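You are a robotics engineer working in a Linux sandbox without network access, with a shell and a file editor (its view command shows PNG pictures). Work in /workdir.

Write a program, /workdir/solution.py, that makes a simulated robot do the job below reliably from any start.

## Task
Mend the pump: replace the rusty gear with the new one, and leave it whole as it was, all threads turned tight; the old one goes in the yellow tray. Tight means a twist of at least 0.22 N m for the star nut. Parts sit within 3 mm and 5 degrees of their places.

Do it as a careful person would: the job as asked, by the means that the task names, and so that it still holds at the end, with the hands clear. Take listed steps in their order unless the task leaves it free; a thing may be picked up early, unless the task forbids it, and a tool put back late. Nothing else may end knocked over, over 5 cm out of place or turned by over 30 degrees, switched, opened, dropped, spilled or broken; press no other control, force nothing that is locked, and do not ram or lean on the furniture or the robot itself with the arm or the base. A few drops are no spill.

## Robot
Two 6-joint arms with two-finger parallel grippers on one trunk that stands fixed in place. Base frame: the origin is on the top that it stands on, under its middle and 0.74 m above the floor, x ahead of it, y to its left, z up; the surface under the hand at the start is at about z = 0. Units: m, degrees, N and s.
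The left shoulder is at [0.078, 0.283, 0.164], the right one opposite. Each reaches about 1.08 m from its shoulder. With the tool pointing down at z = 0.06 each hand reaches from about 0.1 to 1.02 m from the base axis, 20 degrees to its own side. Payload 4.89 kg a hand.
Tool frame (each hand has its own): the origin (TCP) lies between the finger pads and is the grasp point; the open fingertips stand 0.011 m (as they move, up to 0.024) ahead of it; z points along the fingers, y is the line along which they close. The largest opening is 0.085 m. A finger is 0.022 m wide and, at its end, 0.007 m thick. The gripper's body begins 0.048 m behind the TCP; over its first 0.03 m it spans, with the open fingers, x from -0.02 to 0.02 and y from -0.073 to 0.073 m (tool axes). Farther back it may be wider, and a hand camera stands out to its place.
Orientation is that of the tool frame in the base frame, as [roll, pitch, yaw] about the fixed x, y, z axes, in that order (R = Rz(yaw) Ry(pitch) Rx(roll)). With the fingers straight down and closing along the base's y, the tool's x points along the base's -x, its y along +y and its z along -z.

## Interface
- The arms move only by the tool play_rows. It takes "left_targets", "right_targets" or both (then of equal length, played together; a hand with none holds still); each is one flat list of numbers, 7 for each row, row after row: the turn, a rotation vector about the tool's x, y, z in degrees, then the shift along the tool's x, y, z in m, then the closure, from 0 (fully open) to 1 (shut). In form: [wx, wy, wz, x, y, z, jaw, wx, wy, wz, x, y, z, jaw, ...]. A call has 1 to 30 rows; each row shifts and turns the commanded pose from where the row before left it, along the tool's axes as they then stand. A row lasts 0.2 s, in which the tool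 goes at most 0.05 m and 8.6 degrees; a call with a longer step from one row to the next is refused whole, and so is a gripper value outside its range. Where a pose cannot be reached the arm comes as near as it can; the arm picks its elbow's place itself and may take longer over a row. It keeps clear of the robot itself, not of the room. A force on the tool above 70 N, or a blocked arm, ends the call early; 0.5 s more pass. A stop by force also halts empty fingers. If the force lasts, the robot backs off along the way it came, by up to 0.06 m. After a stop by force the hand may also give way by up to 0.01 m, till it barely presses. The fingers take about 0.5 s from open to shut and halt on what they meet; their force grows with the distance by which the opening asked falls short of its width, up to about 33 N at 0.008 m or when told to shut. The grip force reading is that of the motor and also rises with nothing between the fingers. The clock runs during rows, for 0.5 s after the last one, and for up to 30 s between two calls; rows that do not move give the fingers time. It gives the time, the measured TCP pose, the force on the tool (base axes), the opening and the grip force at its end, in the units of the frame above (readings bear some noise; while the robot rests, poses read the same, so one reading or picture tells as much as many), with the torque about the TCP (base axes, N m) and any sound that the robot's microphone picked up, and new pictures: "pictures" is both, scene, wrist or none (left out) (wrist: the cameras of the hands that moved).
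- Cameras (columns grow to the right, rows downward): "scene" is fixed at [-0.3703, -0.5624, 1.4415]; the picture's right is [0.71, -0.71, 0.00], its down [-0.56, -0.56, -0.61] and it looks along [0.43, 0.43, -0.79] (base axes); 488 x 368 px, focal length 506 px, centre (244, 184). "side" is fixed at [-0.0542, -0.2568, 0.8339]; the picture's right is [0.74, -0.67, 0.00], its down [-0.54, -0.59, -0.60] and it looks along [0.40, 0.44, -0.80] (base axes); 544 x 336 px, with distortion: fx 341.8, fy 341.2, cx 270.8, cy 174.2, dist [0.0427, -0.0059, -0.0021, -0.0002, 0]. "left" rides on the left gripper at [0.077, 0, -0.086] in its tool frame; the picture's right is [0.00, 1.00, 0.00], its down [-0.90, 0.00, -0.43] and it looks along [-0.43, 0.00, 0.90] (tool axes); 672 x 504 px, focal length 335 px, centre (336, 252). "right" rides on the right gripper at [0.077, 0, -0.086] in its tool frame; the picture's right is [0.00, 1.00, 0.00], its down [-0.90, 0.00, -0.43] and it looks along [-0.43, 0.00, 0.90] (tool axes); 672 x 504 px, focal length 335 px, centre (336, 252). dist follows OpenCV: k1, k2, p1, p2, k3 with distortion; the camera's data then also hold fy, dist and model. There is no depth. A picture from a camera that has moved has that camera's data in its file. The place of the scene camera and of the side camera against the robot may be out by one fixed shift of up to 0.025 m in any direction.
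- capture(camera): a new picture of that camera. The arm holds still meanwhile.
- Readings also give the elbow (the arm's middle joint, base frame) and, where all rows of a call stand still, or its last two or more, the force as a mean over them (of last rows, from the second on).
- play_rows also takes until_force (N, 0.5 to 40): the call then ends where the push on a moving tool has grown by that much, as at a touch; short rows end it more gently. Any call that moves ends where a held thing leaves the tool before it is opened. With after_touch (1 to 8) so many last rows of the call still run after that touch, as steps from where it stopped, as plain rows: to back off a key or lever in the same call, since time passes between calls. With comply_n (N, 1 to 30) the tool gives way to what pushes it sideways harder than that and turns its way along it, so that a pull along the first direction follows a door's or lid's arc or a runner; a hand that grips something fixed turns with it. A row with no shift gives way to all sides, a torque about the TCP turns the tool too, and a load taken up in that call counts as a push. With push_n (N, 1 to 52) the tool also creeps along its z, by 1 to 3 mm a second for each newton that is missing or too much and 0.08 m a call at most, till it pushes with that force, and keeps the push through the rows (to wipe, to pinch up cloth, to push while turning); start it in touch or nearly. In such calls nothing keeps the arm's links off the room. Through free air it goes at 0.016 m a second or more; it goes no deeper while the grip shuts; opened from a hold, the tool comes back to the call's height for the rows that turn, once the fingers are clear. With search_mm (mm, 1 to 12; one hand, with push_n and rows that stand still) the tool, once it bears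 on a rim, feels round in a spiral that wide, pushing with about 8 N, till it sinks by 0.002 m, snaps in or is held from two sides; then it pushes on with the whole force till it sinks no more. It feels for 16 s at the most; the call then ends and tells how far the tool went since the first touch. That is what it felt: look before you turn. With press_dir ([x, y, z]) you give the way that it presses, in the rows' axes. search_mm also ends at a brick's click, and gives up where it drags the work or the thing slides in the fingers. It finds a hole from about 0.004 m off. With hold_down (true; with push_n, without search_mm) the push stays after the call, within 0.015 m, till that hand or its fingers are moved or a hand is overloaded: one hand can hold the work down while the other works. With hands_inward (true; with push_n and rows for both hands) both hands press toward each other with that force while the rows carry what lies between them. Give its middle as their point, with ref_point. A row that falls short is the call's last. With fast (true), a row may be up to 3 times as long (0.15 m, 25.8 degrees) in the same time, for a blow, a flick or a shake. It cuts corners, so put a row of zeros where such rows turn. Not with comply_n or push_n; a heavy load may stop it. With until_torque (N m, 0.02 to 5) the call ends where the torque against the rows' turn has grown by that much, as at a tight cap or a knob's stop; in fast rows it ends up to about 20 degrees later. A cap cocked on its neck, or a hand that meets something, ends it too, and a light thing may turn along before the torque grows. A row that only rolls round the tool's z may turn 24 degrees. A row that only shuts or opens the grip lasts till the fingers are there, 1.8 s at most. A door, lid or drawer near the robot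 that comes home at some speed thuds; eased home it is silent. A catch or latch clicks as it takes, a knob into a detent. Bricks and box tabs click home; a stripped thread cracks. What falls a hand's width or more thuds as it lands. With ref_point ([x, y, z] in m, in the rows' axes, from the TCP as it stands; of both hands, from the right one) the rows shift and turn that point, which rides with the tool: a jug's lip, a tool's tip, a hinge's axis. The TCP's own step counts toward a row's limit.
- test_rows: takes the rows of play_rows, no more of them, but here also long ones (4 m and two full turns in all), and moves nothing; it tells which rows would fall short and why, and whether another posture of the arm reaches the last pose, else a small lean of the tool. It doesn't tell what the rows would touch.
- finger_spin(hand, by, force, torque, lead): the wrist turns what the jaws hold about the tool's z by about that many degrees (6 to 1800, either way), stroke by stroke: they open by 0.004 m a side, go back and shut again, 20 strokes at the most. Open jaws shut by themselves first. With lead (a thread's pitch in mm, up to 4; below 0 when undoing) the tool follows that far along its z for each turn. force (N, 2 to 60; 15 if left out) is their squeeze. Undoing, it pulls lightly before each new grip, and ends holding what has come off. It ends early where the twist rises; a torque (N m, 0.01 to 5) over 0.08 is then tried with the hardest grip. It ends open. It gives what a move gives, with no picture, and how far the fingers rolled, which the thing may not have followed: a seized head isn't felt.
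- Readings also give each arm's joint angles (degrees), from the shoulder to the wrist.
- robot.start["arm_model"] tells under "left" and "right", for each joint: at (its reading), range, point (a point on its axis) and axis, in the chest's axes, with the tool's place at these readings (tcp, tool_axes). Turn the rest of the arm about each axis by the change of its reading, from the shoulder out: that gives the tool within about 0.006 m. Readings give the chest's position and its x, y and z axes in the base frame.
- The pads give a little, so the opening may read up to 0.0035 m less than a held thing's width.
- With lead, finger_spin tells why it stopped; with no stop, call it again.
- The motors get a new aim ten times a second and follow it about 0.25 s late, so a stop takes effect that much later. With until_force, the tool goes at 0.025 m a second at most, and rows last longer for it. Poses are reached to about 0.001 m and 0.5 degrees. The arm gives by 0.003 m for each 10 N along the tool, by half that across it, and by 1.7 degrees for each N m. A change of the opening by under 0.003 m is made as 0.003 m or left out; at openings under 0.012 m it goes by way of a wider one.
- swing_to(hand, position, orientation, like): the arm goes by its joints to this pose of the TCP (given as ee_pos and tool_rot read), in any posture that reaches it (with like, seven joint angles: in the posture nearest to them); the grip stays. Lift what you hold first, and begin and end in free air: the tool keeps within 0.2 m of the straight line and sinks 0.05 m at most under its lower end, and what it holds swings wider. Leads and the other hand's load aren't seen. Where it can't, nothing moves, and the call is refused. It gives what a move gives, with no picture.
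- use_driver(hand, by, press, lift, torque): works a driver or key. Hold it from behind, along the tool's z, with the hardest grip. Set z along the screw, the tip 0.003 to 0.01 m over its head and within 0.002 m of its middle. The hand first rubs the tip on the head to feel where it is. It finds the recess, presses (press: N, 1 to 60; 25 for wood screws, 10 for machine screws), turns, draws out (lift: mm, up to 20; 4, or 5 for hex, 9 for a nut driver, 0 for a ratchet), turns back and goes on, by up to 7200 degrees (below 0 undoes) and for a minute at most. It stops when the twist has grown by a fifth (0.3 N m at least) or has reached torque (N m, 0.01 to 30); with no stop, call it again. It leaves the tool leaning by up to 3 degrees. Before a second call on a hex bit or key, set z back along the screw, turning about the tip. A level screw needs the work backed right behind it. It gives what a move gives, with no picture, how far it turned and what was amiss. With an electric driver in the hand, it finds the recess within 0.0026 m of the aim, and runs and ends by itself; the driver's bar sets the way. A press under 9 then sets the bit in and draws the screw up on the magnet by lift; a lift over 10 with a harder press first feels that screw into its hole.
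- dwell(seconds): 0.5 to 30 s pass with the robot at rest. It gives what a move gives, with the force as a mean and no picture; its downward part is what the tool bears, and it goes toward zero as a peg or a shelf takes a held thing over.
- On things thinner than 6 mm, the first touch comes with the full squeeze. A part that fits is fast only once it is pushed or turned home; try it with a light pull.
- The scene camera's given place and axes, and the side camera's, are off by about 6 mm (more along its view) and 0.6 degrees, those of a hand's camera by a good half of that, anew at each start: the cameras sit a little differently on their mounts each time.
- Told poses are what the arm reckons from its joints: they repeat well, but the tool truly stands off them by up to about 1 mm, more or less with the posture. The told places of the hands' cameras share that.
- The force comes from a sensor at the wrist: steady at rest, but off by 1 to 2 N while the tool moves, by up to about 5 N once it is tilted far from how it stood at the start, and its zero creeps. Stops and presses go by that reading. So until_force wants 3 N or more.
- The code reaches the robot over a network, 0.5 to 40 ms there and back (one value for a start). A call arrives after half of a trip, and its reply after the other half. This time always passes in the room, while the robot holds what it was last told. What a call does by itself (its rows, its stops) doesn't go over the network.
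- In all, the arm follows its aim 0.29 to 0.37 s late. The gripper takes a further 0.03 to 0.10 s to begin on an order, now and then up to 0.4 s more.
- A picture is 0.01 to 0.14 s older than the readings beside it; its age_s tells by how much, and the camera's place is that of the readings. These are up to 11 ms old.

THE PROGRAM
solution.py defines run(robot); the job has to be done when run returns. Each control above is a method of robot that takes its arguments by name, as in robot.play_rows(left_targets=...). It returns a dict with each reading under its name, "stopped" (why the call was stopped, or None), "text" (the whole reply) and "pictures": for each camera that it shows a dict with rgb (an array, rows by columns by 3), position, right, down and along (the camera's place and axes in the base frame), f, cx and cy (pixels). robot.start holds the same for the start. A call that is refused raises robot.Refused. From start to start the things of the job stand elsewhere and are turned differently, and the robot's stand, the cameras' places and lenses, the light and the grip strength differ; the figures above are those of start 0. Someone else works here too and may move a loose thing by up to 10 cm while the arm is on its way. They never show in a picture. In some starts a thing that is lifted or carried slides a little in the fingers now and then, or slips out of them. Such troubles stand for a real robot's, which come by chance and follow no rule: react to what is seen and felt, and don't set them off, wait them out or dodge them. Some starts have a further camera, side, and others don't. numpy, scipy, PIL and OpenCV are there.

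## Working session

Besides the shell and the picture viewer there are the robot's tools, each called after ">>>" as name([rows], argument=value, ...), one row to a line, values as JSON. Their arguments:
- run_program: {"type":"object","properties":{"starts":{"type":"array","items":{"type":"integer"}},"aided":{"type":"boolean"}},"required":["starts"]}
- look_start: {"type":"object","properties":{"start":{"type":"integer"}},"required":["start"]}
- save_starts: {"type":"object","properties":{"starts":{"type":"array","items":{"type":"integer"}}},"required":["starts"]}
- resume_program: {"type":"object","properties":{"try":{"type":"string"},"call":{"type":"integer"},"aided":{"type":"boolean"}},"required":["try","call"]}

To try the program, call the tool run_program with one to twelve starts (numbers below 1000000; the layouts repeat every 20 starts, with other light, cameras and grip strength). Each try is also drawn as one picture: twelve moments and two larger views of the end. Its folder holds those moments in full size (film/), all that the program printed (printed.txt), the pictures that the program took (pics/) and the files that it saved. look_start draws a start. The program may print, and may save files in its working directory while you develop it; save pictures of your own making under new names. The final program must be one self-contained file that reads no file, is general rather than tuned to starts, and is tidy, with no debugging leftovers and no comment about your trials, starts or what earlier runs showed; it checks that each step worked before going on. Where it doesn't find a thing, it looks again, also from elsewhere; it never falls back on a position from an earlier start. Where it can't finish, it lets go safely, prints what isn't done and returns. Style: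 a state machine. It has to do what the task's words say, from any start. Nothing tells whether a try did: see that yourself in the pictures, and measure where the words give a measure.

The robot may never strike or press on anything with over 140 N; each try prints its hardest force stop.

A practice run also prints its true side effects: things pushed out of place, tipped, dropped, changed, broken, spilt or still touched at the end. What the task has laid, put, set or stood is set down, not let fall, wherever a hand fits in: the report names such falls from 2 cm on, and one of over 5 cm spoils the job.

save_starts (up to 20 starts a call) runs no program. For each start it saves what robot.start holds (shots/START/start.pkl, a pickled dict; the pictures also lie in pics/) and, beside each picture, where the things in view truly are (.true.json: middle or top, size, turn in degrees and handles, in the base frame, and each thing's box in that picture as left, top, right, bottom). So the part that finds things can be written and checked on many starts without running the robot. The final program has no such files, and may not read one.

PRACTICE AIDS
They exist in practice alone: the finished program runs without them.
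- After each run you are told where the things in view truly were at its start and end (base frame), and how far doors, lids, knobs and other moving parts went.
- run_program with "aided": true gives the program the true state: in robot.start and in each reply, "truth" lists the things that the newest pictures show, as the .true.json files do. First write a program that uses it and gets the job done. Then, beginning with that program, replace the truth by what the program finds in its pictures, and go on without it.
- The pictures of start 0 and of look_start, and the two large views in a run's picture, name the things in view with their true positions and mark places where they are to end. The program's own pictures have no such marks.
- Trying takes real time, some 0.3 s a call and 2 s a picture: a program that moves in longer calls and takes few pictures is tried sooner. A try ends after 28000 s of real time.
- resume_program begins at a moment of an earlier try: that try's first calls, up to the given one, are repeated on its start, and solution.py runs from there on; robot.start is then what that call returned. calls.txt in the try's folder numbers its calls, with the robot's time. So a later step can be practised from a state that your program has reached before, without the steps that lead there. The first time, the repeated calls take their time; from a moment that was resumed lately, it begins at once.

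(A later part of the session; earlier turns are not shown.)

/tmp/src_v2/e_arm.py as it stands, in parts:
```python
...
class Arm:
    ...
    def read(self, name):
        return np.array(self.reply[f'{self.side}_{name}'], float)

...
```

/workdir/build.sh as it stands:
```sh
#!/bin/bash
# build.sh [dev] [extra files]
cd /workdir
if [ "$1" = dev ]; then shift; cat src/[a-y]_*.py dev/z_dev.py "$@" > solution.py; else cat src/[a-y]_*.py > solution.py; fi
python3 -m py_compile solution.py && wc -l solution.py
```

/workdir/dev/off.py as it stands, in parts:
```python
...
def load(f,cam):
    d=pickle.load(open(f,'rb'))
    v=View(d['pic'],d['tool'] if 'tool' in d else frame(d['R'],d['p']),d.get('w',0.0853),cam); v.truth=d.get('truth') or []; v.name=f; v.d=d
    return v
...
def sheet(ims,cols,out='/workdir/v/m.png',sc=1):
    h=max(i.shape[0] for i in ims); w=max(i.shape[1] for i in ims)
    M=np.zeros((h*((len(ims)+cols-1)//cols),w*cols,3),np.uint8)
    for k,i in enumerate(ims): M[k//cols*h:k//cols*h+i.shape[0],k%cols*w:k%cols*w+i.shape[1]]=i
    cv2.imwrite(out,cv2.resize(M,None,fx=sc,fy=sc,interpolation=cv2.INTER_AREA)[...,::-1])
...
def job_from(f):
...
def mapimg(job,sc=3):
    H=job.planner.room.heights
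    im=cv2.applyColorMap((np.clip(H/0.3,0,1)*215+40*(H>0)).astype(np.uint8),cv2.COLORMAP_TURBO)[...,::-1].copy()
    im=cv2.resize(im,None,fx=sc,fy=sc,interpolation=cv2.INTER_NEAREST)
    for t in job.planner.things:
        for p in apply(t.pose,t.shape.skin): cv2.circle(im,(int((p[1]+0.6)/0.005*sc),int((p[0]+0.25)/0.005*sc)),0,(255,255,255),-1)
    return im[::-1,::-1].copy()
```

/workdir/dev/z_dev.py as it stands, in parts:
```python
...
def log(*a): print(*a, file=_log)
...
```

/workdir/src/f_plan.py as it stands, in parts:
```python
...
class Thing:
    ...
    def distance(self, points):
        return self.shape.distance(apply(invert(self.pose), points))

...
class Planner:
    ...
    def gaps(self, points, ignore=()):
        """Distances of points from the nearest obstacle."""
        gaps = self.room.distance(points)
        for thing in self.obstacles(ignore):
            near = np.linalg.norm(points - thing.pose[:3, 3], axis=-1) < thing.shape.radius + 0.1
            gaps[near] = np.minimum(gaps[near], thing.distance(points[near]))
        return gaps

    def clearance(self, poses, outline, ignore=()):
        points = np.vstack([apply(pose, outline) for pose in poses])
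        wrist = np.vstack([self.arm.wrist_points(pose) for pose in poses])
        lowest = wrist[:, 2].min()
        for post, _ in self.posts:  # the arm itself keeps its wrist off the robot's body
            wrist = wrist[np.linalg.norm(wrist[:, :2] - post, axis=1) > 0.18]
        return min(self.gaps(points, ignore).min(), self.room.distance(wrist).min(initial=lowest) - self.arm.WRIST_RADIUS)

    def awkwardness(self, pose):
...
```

```bash
cd /workdir; python3 - <<'E'
p='src/f_plan.py'; s=open(p).read()
s=s.replace('''        return min(self.gaps(points, ignore).min(), self.room.distance(wrist).min(initial=lowest) - self.arm.WRIST_RADIUS)
''','''        behind = self.room.distance(wrist).min(initial=lowest) - self.arm.WRIST_RADIUS
        return min(self.gaps(points, ignore).min(), behind)
''')
open(p,'w').write(s)
E
./build.sh dev
```

```text
1789 solution.py
```

>>> run_program(starts=[54,57,63,67], aided=true)

```text
start 54: the program ran to its end; ended at 839 s after 447 calls; force stops 0; side effects: none; picture: runs/034_start54/film.png
truly, at the start (base frame, m): drive gear middle [0.245, 0.118, 0.063], turned -90.0 degrees; new gear middle [0.093, -0.044, 0.02], turned 167.0 degrees; bearing plate middle [0.245, 0.1, 0.055], turned -90.0 degrees; pump cover middle [0.245, 0.1, 0.069], turned -90.0 degrees; star nut middle [0.245, 0.151, 0.089], turned -90.0 degrees; star nut middle [0.245, 0.049, 0.089], turned -90.0 degrees; yellow tray top [0.283, -0.158, 0.004], turned 76.0 degrees; repair tool box lid middle [0.589, -0.33, 0.167], turned to -0.0 degrees (shut 0.0, open 105.0); leaflet middle [0.483, 0.118, 0.133], turned -89.0 degrees; worn parts tray middle [0.283, -0.158, 0.013], turned 76.0 degrees; repair tool box middle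 [0.59, -0.33, 0.062], turned -90.0 degrees
truly, at the end (base frame, m): drive gear middle [0.245, 0.118, 0.063], turned -90.0 degrees; new gear middle [0.245, 0.082, 0.05], turned 135.0 degrees; bearing plate middle [0.245, 0.1, 0.055], turned -90.0 degrees; pump cover middle [0.245, 0.1, 0.069], turned -90.0 degrees; star nut middle [0.245, 0.151, 0.089], turned -121.0 degrees; star nut middle [0.245, 0.049, 0.089], turned 116.0 degrees; rusty gear middle [0.282, -0.158, 0.024], turned -76.0 degrees; yellow tray top [0.283, -0.158, 0.004], turned 76.0 degrees; worn parts tray middle [0.283, -0.158, 0.013], turned 76.0 degrees; repair tool box lid middle [0.589, -0.33, 0.167], turned to -0.0 degrees (shut 0.0, open 105.0); leaflet middle [0.483, 0.118, 0.133], turned -89.0 degrees; repair tool box middle [0.59, -0.33, 0.062], turned -90.0 degrees
truly, parts that move: repair tool box lid turns from 0 (shut) to 105 (open) degrees: -0 at the start, -0 to -0 on the way, -0 at the end
park: the front star nut slipped out of the fingers
The pump is mended and the rusty gear is in the tray.

start 57: the program ran to its end; ended at 781 s after 567 calls; force stops 0; side effects: none; picture: runs/034_start57/film.png
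truly, at the start (base frame, m): drive gear middle [0.145, 0.168, 0.063], turned -90.0 degrees; new gear middle [-0.009, -0.097, 0.02], turned -178.0 degrees; bearing plate middle [0.145, 0.15, 0.055], turned -90.0 degrees; pump cover middle [0.145, 0.15, 0.069], turned -90.0 degrees; star nut middle [0.145, 0.201, 0.089], turned -90.0 degrees; star nut middle [0.145, 0.099, 0.089], turned -90.0 degrees; yellow tray top [0.165, -0.21, 0.004], turned -90.0 degrees; leaflet middle [0.403, 0.238, 0.133], turned -76.0 degrees; repair tool box lid middle [0.489, -0.28, 0.167], turned to -0.0 degrees (shut 0.0, open 105.0)
truly, at the end (base frame, m): drive gear middle [0.145, 0.168, 0.063], turned -91.0 degrees; new gear middle [0.145, 0.132, 0.05], turned -165.0 degrees; bearing plate middle [0.145, 0.15, 0.055], turned -90.0 degrees; pump cover middle [0.145, 0.15, 0.069], turned -90.0 degrees; star nut middle [0.145, 0.201, 0.089], turned -118.0 degrees; star nut middle [0.145, 0.099, 0.089], turned 55.0 degrees; rusty gear middle [0.164, -0.188, 0.024], turned -75.0 degrees; yellow tray top [0.165, -0.21, 0.004], turned -90.0 degrees; worn parts tray middle [0.165, -0.21, 0.013], turned -90.0 degrees; repair tool box lid middle [0.491, -0.281, 0.167], turned to -0.0 degrees (shut 0.0, open 105.0); repair tool box middle [0.492, -0.281, 0.062], turned -90.0 degrees
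truly, parts that move: repair tool box lid turns from 0 (shut) to 105 (open) degrees: -0 at the start, -0 to -0 on the way, -0 at the end
The pump is mended and the rusty gear is in the tray.

start 63: the program ran to its end; ended at 773 s after 509 calls; force stops 0; side effects: none; picture: runs/034_start63/film.png
truly, at the start (base frame, m): drive gear middle [0.195, 0.168, 0.063], turned -90.0 degrees; new gear middle [0.059, 0.118, 0.02], turned -6.0 degrees; bearing plate middle [0.195, 0.15, 0.055], turned -90.0 degrees; pump cover middle [0.195, 0.15, 0.069], turned -90.0 degrees; star nut middle [0.195, 0.201, 0.089], turned -90.0 degrees; star nut middle [0.195, 0.099, 0.089], turned -90.0 degrees; yellow tray top [0.215, -0.21, 0.004], turned -90.0 degrees; repair tool box lid middle [0.539, -0.28, 0.167], turned to -0.0 degrees (shut 0.0, open 105.0); repair tool box middle [0.54, -0.28, 0.062], turned -90.0 degrees; worn parts tray middle [0.215, -0.21, 0.013], turned -90.0 degrees
truly, at the end (base frame, m): drive gear middle [0.195, 0.168, 0.063], turned -91.0 degrees; new gear middle [0.195, 0.132, 0.05], turned -45.0 degrees; bearing plate middle [0.195, 0.151, 0.055], turned -90.0 degrees; pump cover middle [0.195, 0.15, 0.069], turned -90.0 degrees; star nut middle [0.195, 0.201, 0.089], turned 59.0 degrees; star nut middle [0.195, 0.099, 0.089], turned -122.0 degrees; rusty gear middle [0.213, -0.211, 0.024], turned -75.0 degrees; yellow tray top [0.215, -0.21, 0.004], turned -90.0 degrees; worn parts tray middle [0.215, -0.21, 0.013], turned -90.0 degrees; repair tool box lid middle [0.539, -0.28, 0.167], turned to -0.0 degrees (shut 0.0, open 105.0); repair tool box middle [0.54, -0.28, 0.062], turned -90.0 degrees; leaflet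 middle [0.379, 0.161, 0.133], turned -82.0 degrees
truly, parts that move: repair tool box lid turns from 0 (shut) to 105 (open) degrees: -0 at the start, -0 to -0 on the way, -0 at the end
The pump is mended and the rusty gear is in the tray.

start 67: the program ran to its end; ended at 814 s after 450 calls; force stops 0; side effects: none; picture: runs/034_start67/film.png
truly, at the start (base frame, m): drive gear middle [0.145, 0.118, 0.063], turned -90.0 degrees; new gear middle [0.237, 0.123, 0.02], turned -62.0 degrees; bearing plate middle [0.145, 0.1, 0.055], turned -90.0 degrees; pump cover middle [0.145, 0.1, 0.069], turned -90.0 degrees; star nut middle [0.145, 0.151, 0.089], turned -90.0 degrees; star nut middle [0.145, 0.049, 0.089], turned -90.0 degrees; yellow tray top [0.165, -0.26, 0.004], turned -90.0 degrees; repair tool box lid middle [0.489, -0.33, 0.167], turned to -0.0 degrees (shut 0.0, open 105.0); leaflet middle [0.436, 0.135, 0.133], turned -86.0 degrees; repair tool box middle [0.49, -0.33, 0.062], turned -90.0 degrees
truly, at the end (base frame, m): drive gear middle [0.145, 0.118, 0.063], turned -92.0 degrees; new gear middle [0.145, 0.082, 0.05], turned -15.0 degrees; bearing plate middle [0.145, 0.1, 0.055], turned -90.0 degrees; pump cover middle [0.145, 0.1, 0.069], turned -90.0 degrees; star nut middle [0.145, 0.151, 0.089], turned 165.0 degrees; star nut middle [0.145, 0.049, 0.089], turned -124.0 degrees; rusty gear middle [0.189, -0.215, 0.024], turned -75.0 degrees; yellow tray top [0.165, -0.26, 0.004], turned -90.0 degrees; worn parts tray middle [0.165, -0.26, 0.013], turned -90.0 degrees; repair tool box lid middle [0.489, -0.33, 0.167], turned to -0.0 degrees (shut 0.0, open 105.0); repair tool box middle [0.49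, -0.33, 0.062], turned -90.0 degrees
truly, parts that move: repair tool box lid turns from 0 (shut) to 105 (open) degrees: -0 at the start, -0 to -0 on the way, -0 at the end
grasp: the front star nut is no longer where it was
The pump is mended and the rusty gear is in the tray.
```

```bash
cd /workdir; N=6 python3 dev/sum.py runs/034_*; cd dev; python3 - <<'E'
from off import *
ims=[]
for run in sorted(glob.glob('../runs/034_*')):
    job=job_from(sorted(glob.glob(run+'/st*_reach_for_nut.pk'))[0]); ims.append(mapimg(job,2))
    n=int([l for l in open(run+'/log.txt').read().split('== look_back')[1].split('\n') if ' look ' in l][0].split()[1])
    ims.append(cv2.resize(load(run+'/v%03d.pkl'%n,job.camera).rgb,(480,360)))
sheet(ims[::2]+ims[1::2],4,sc=0.75)
E
```

```text
--- 034_start54
  park take off front nut c90 | !! Slipped [200.7 -32.7 149.1 94.5 179.8]
  find take off front nut c95 |  sight_tumbled front star nut True False [206.8 -19.4 -0.6 112.1 0. ] mid [206.8 -19.4 10.4] true [0.208, -0.019, 0.011] -8.0 0
  discard discard rusty gear c215 |  in hand 0.70 [ -0. 0.5 -47.4 179.6 0.1] -> [ -0.2 0.2 -48.6 177.9 0.5]
  inspect [] c437 | END real 1290 cpu 82 clock 839
--- 034_start57
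  inspect [] c557 | END real 1335 cpu 58 clock 781
--- 034_start63
  inspect [] c499 | END real 1275 cpu 56 clock 773
--- 034_start67
  park take off front nut c83 |  in hand 0.78 [ -0.4 -0.2 -34.6 -0. 0.2] -> [ 1.2 -0.1 -35.7 0.3 0.2]
  grasp fit front nut c277 |  shows_at front star nut False [235.5 -4.6 -0.1 89.7 0. ] 0.00 true [0.265, 0.056, 0.011] 105.0 0
  grasp fit front nut c277 | !! Setback the front star nut is no longer where it was [235.7 -4.3 33.4 -53.5 179.7]
  find fit front nut c283 |  shows_at front star nut False [235.5 -4.6 -0.1 89.7 0. ] 0.00 true [0.265, 0.056, 0.011] 105.0 0
  offer_nut fit front nut c294 |  in hand 0.84 [ -0. -0.1 -34.2 0.4 0.2] -> [ 1. -0.2 -38.4 0.4 1.3]
  offer_nut fit rear nut c373 |  in hand 0.83 [ -0.4 -0. -34.4 -59.8 0.2] -> [ 0.8 -0.1 -32.9 -60.1 0.6]
  inspect [] c440 | END real 1277 cpu 57 clock 814
```

View /workdir/v/m.png

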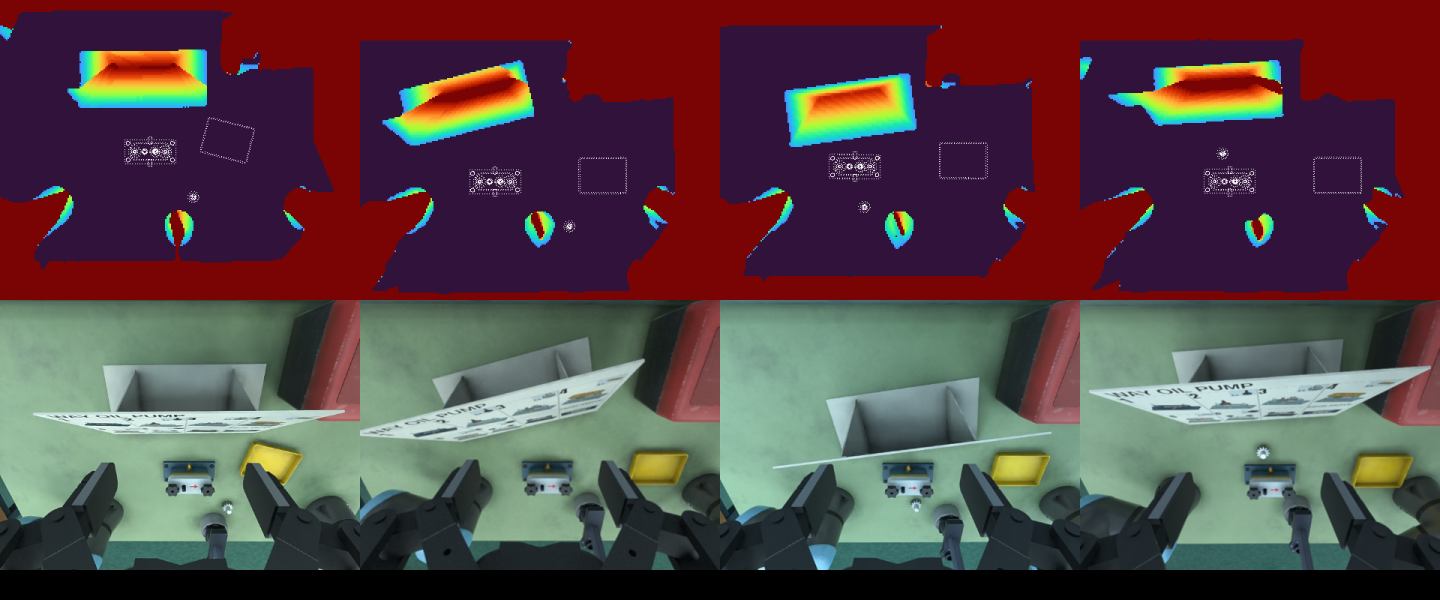

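```bash
cd /workdir; grep -E '^(==|    play|  look)' runs/034_start57/log.txt | awk '/^==/{print substr($0,1,50); next} /play/{ if (match($0,/\[ *[-0-9.]+ +[-0-9.]+ +[-0-9.]+ +[-0-9.]+ +[-0-9.]+ *\]/)) { s=substr($0,RSTART+1,RLENGTH-2); split(s,a," "); if (a[1]>250 || a[2]<-100) print substr($0,1,120) } }' | grep -B1 play | grep -v '^--' | head -60
```

```text
== make_room ('take off', 'front star nut')  clock
    play 3  [384.9  45.3 420.    0.1   0. ] e [0.  0.1 0. ] F [-0.2 -0.1  0. ] Mz -0.01 w 85.1  
== survey ('take off', 'front star nut')  clock 13
    play 15  [440.1 -30.5 409.4  90.   15. ] e [ 0.1 -0.3 -0.3] F [-0.2  0.4  0.3] Mz 0.02 w 85.1  
    play 8  [ 240.2 -100.6  410.7   90.1   20. ] e [ 0.  -0.3  0.4] F [0.5 0.3 0.4] Mz -0.04 w 85.1  
    play 8  [419.9 140.  410.4  90.2   0.2] e [-0.  -0.   0.3] F [ 0.  -0.1  0.3] Mz -0.01 w 85.1  
== look_back ('take off', 'front star nut')  clock
    play 15  [440.2 177.2 409.8 179.7   0.4] e [ 0.1 -0.1 -0.2] F [-0.5 -0.5  0.3] Mz -0.02 w 85.1  
== park ('take off', 'bearing plate')  clock 322 r
    play 14  [325.  -74.7  77.   90.2   0.1] e [0.4 0.  0.4] F [ 0.1 -0.1 -5.1] Mz 0.02 w 57.9  
    play 10 {'until_force': 4} [324.8 -74.6  29.   90.2   0.1] e [0.1 0.1 0.5] F [-0.1 -0.1 -4.8] Mz 0.02 w 57.9  
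    play 11 {'until_force': 4} [324.6 -74.8  19.5  90.2   0.1] e [-0.  -0.1  0. ] F [ 0.  -0.3 -5.2] Mz 0.01 w 57.9 row 
    play 1  [324.7 -74.7  19.3  90.2   0.1] e [ 0.1 -0.  -0.2] F [-0.1  0.1  0.3] Mz 0.02 w 75.5  
    play 4  [323.8 -74.8 128.6  90.2   0.1] e [-0.6 -0.1  0.1] F [0.1 0.  0.3] Mz 0.00 w 75.5  
== discard ('discard', 'rusty gear')  clock 354 re
    play 15  [ 165.3 -187.2  110.6   90.2    0.1] e [ 0.   0.1 -0.3] F [-0.1 -0.2 -1.2] Mz 0.01 w 17.9  
    play 10 {'until_force': 4} [ 164.7 -187.6   62.9   90.2    0.4] e [-0.3 -0.3  0.2] F [-0.2 -0.3 -0.8] Mz 0.02 w 17.9
    play 11 {'until_force': 4} [ 165.2 -187.3   51.2   90.2    0.4] e [ 0.2 -0.   0. ] F [ 0.4 -0.2 -0.9] Mz 0.02 w 17.9
    play 1  [ 165.2 -187.4   51.    90.2    0.4] e [ 0.2 -0.1 -0.2] F [-0.1 -0.2  0.4] Mz 0.02 w 36.0  
    play 3  [ 164.4 -188.   137.3   90.2    0.4] e [-0.5 -0.6 -0.4] F [0.1 0.1 0.1] Mz 0.00 w 36.0  
== find ('fit', 'new gear')  clock 369 real 667 cp
    play 12  [  -7.1 -119.8  171.2   89.9    0.1] e [-0.5 -0.1  0.5] F [0.4 0.1 0.2] Mz 0.01 w 84.0  
== find ('fit', 'bearing plate')  clock 397 real 7
    play 10  [324.4 -74.7 169.9  90.1   0.1] e [ 0.   0.1 -0. ] F [-0.4  0.3  0.2] Mz -0.01 w 36.0  
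== reach ('fit', 'bearing plate')  clock 400 real 
    play 4  [324.5 -75.   68.9  90.1   0.1] e [-0.2 -0.1 -0.1] F [-0.2  0.   0.2] Mz 0.00 w 81.3  
== grasp ('fit', 'bearing plate')  clock 402 real 
    play 2  [324.6 -75.   64.2  90.1   0.1] e [0.  0.  0.1] F [-0.1  0.   0.2] Mz 0.01 w 81.3  
    play 12 {'until_force': 5} [324.4 -74.6  20.2  90.1   0.1] e [-0.1  0.3  0.9] F [ 0.  -0.6  0.4] Mz 0.01 w 81.3  
    play 1  [324.3 -74.6  20.4  90.1   0.1] e [-0.2  0.3  1.1] F [-2.  -1.2  7.4] Mz 0.18 w 57.9  
== find ('fit', 'rear star nut')  clock 606 real 1
    play 14  [250.1 120.8 170.4  90.3   0.1] e [ 0.2 -0.2  0.3] F [-0.1 -0.1 -0.1] Mz 0.01 w 59.5  
== grasp ('fit', 'rear star nut')  clock 614 real 
    play 12 {'until_force': 5} [250.2 120.8  32.5 134.9   0.1] e [ 0.3 -0.  -0.6] F [ 0.2 -0.3  0. ] Mz 0.01 w 59.5  
    play 1  [250.2 120.8  32.9 134.9   0.1] e [ 0.3 -0.  -0.2] F [ 0.1 -0.2  0.6] Mz 0.01 w 35.5  
== inspect []  clock 770 real 1319 cpu 58 call 557
    play 11  [ 166.9 -205.4  169.4   90.1    0.2] e [-0.1 -0.2 -0.1] F [-0.1 -0.3  0.5] Mz 0.02 w 84.5  
    play 4  [ 165.2 -188.4  170.2   90.1    0.2] e [ 0.2 -0.1  0.2] F [-0.1 -0.3  0. ] Mz -0.01 w 84.5  
    play 4  [ 165.1 -188.7  269.4   90.1    0.2] e [ 0.  -0.3 -0.4] F [-0.2 -0.4 -0.1] Mz 0.00 w 84.5  
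```

View /workdir/runs/034_start57/film.png

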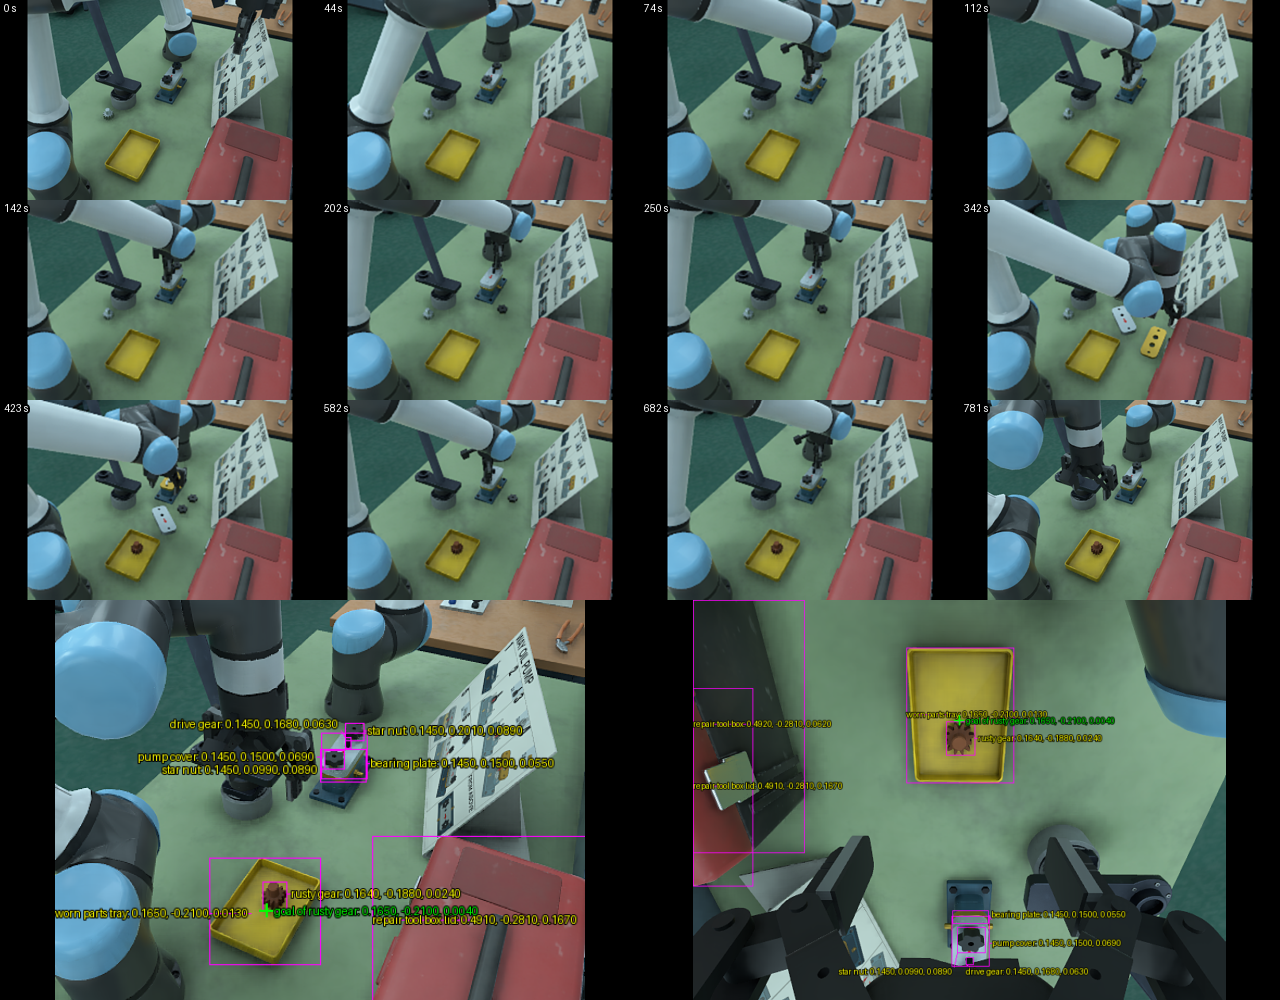

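```bash
cd /workdir/dev; python3 - <<'E'
from off import *
run='../runs/034_start57'
for f in sorted(glob.glob(run+'/v*.pkl')):
    d=pickle.load(open(f,'rb'))
    for t in d['truth'] or []:
        if t['name']=='repair tool box': print(f[-8:],t.get('centre'),t.get('size'),end='; ')
print()
d=pickle.load(open(run+'/v005.pkl','rb'))
print([t for t in d['truth'] if 'box' in t['name'] or 'leaf' in t['name']])
job=job_from(sorted(glob.glob(run+'/st*_park.pk'))[-1]); H=job.planner.room.heights
print('   ',np.arange(-120,-19,10))
for x in np.arange(0.42,0.33,-0.01): print(round(x*1e3),(H[int(round((x+.25)/.005)),int(round(.48/.005)):int(round(.585/.005)):2]*1e3).astype(int))
E
grep -n "look 2[0-9]\|look 3[0-5]\|^==" ../runs/034_start57/log.txt | sed -n 22,52p | cut -c1-100
```

```text
v001.pkl [0.49, -0.28, 0.062] [0.4, 0.208, 0.123]; v012.pkl [0.49, -0.28, 0.062] [0.4, 0.208, 0.123]; v013.pkl [0.49, -0.28, 0.062] [0.4, 0.208, 0.123]; v018.pkl [0.49, -0.28, 0.062] [0.4, 0.208, 0.123]; v019.pkl [0.49, -0.28, 0.062] [0.4, 0.208, 0.123]; v021.pkl [0.49, -0.28, 0.062] [0.4, 0.208, 0.123]; v022.pkl [0.49, -0.28, 0.062] [0.4, 0.208, 0.123]; v024.pkl [0.49, -0.28, 0.062] [0.4, 0.208, 0.123]; v025.pkl [0.49, -0.28, 0.062] [0.4, 0.208, 0.123]; v033.pkl [0.49, -0.28, 0.062] [0.4, 0.208, 0.123]; v034.pkl [0.492, -0.281, 0.062] [0.4, 0.208, 0.123]; v035.pkl [0.492, -0.281, 0.062] [0.4, 0.208, 0.123]; v036.pkl [0.492, -0.281, 0.062] [0.4, 0.208, 0.123]; v039.pkl [0.492, -0.281, 0.062] [0.4, 0.208, 0.123]; v040.pkl [0.492, -0.281, 0.062] [0.4, 0.208, 0.123]; v041.pkl [0.492, -0.281, 0.062] [0.4, 0.208, 0.123]; v042.pkl [0.492, -0.281, 0.062] [0.4, 0.208, 0.123]; v045.pkl [0.492, -0.281, 0.062] [0.4, 0.208, 0.123]; v046.pkl [0.492, -0.281, 0.062] [0.4, 0.208, 0.123]; v047.pkl [0.492, -0.281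, 0.062] [0.4, 0.208, 0.123]; v048.pkl [0.492, -0.281, 0.062] [0.4, 0.208, 0.123]; v060.pkl [0.492, -0.281, 0.062] [0.4, 0.208, 0.123]; v061.pkl [0.492, -0.281, 0.062] [0.4, 0.208, 0.123]; 
[{'name': 'leaflet', 'centre': [0.403, 0.238, 0.133], 'size': [0.42, 0.193, 0.265], 'yaw': -76.0, 'tilt': 0, 'foot_top_z': [0.0, 0.265]}]
    [-120 -110 -100  -90  -80  -70  -60  -50  -40  -30  -20]
420 [300 300   0   0   0   0   0   0   0   0   0]
410 [300   0   0   0   0   0   0   0   0   0   0]
400 [0 0 0 0 0 0 0 0 0 0 0]
390 [0 0 0 0 0 0 0 0 0 0 0]
380 [0 0 0 0 0 0 0 0 0 0 0]
370 [0 0 0 0 0 0 0 0 0 0 0]
360 [0 0 0 0 0 0 0 0 0 0 0]
350 [0 0 0 0 0 0 0 0 0 0 0]
340 [0 0 0 0 0 0 0 0 0 0 0]
188:== reach ('take off', 'bearing plate')  clock 313 real 479 cpu 31 call 175
190:== grasp ('take off', 'bearing plate')  clock 315 real 481 cpu 31 call 177
193:== lift ('take off', 'bearing plate')  clock 320 real 486 cpu 31 call 179
195:== park ('take off', 'bearing plate')  clock 322 real 490 cpu 31 call 180
335:  look 21 [325.  -74.7  77.   90.2   0.1] w 57.9
341:  look 22 [323.8 -74.8 128.6  90.2   0.1] w 75.5
344:== find ('discard', 'rusty gear')  clock 342 real 628 cpu 39 call 326
346:  look 23 [144.3 131.7 160.1  90.2   0.1] w 84.5
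348:== reach ('discard', 'rusty gear')  clock 344 real 633 cpu 40 call 329
350:== grasp ('discard', 'rusty gear')  clock 346 real 634 cpu 40 call 331
353:== lift ('discard', 'rusty gear')  clock 351 real 640 cpu 40 call 333
355:== discard ('discard', 'rusty gear')  clock 354 real 644 cpu 40 call 334
358:  look 24 [ 165.3 -187.2  110.6   90.2    0.1] w 17.9
366:  look 25 [ 164.4 -188.   137.3   90.2    0.4] w 36.0
371:== read_teeth ('fit', 'new gear')  clock 365 real 662 cpu 41 call 343
373:  look 26 [145.9 167.7 148.6  89.9   0.1] w 84.0
374:== find ('fit', 'new gear')  clock 369 real 667 cpu 41 call 346
376:  look 27 [  -7.1 -119.8  171.2   89.9    0.1] w 84.0
379:== reach ('fit', 'new gear')  clock 372 real 673 cpu 42 call 349
381:== grasp ('fit', 'new gear')  clock 376 real 678 cpu 43 call 351
382:  look 28 [ -9.5 -97.   96.9  77.3   0.1] w 41.6
386:  look 29 [ -9.7 -96.6  46.1  77.3   0.1] w 41.6
389:  look 30 [ -9.8 -96.7  46.3  77.3   0.1] w 17.9
391:== lift ('fit', 'new gear')  clock 382 real 690 cpu 44 call 357
392:== fit ('fit', 'new gear')  clock 382 real 690 cpu 44 call 357
394:  look 31 [144.4 131.8 156.   90.1   0.1] w 17.9
400:  look 32 [144.6 132.1 137.2  90.1   0.1] w 36.0
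402:== find ('fit', 'bearing plate')  clock 397 real 712 cpu 44 call 365
404:  look 33 [324.4 -74.7 169.9  90.1   0.1] w 36.0
407:== reach ('fit', 'bearing plate')  clock 400 real 716 cpu 45 call 368
409:== grasp ('fit', 'bearing plate')  clock 402 real 719 cpu 45 call 370
```

```bash
cd /workdir && wc -l src/* && cat src/d_room.py
```

```text
   93 src/a_head.py
  188 src/b_parts.py
  352 src/c_vision.py
   52 src/d_room.py
  160 src/e_arm.py
  189 src/f_plan.py
  679 src/g_job.py
 1713 total

# ----------------------------------------------------------------------------------------- room

class Room:
    """Distances from everything fixed or unknown on the bench.

    Space is free where a camera's ray passed through it to the bare bench or to a known thing.
    """
    CELL, CORNER, SIZE, TALL = 0.005, np.array([-0.25, -0.6, 0.0]), np.array([200, 240, 90]), 0.3
    TRUNK = [((-0.1, 0.052), (-0.032, 0.032), (0.1, 0.17)), ((-0.25, 0.02), (-0.025, 0.025), (0.1, 0.45))]

    def __init__(self, views, things):
        x, y, z = (self.CORNER[k] + self.CELL * np.arange(self.SIZE[k]) for k in range(3))
        heights = np.full(self.SIZE[:2], self.TALL)
        for view in views:
            bare = cv2.morphologyEx(view.colours['bench'], cv2.MORPH_OPEN, np.ones((5, 5), np.uint8))
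            known = np.zeros_like(bare)
            for thing in things:
                view.paint(known, apply(invert(view.eye) @ thing.pose, thing.shape.skin), 1)
            bare |= cv2.dilate(known, np.ones((9, 9), np.uint8))
            bare = cv2.morphologyEx(bare, cv2.MORPH_CLOSE, np.ones((5, 5), np.uint8)) & view.clear
            for height in np.arange(0, min(self.TALL, view.eye[2, 3] - 0.08), 0.01):
                cells = np.stack(np.broadcast_arrays(x[:, None], y, height), -1)
                free = sample(bare, view.project(cells), cv2.INTER_NEAREST) > 0
                heights[free] = np.minimum(heights[free], height)
        self.heights = ndimage.median_filter(heights, 3)
        solid = z < self.heights[..., None] - 1e-6
        for box in self.TRUNK:
            solid[np.ix_(*((axis >= low) & (axis <= high) for axis, (low, high) in zip((x, y, z), box)))] = True
        self.field = (ndimage.distance_transform_edt(~solid) - ndimage.distance_transform_edt(solid)) * self.CELL

    def far_side(self):
        """The largest x at which a stretch of bare bench was seen."""
        return self.CORNER[0] + self.CELL * np.flatnonzero((self.heights == 0).sum(1) > 20).max(initial=0)

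    def distance(self, points):
        index = np.clip(np.round((points - self.CORNER) / self.CELL), 0, self.SIZE - 1).astype(int)
        return self.field[index[..., 0], index[..., 1], index[..., 2]] - self.CELL / 2


def hand_points(width):
    """Points on the fingers, the gripper's body and the camera, in the tool's frame."""
    points = []
    for link in finger_links(width):
        for section in np.linspace(link[:4], link[4:], 3):
            outline = np.vstack([section, (section[:2] + section[2:]) / 2])
            points += [outline, outline * (1, -1, 1)]
    points.append(list(itertools.product((-0.02, 0.02), np.linspace(-0.073, 0.073, 11), (-0.05, -0.08))))
    points.append(list(itertools.product((0.05, 0.075, 0.1), (-0.025, 0, 0.025), (-0.075, -0.11))))
    points += [np.c_[circle(0.045, corners=12), np.full(12, z)] for z in (-0.09, -0.13, -0.17)]
    return np.vstack(points)
```

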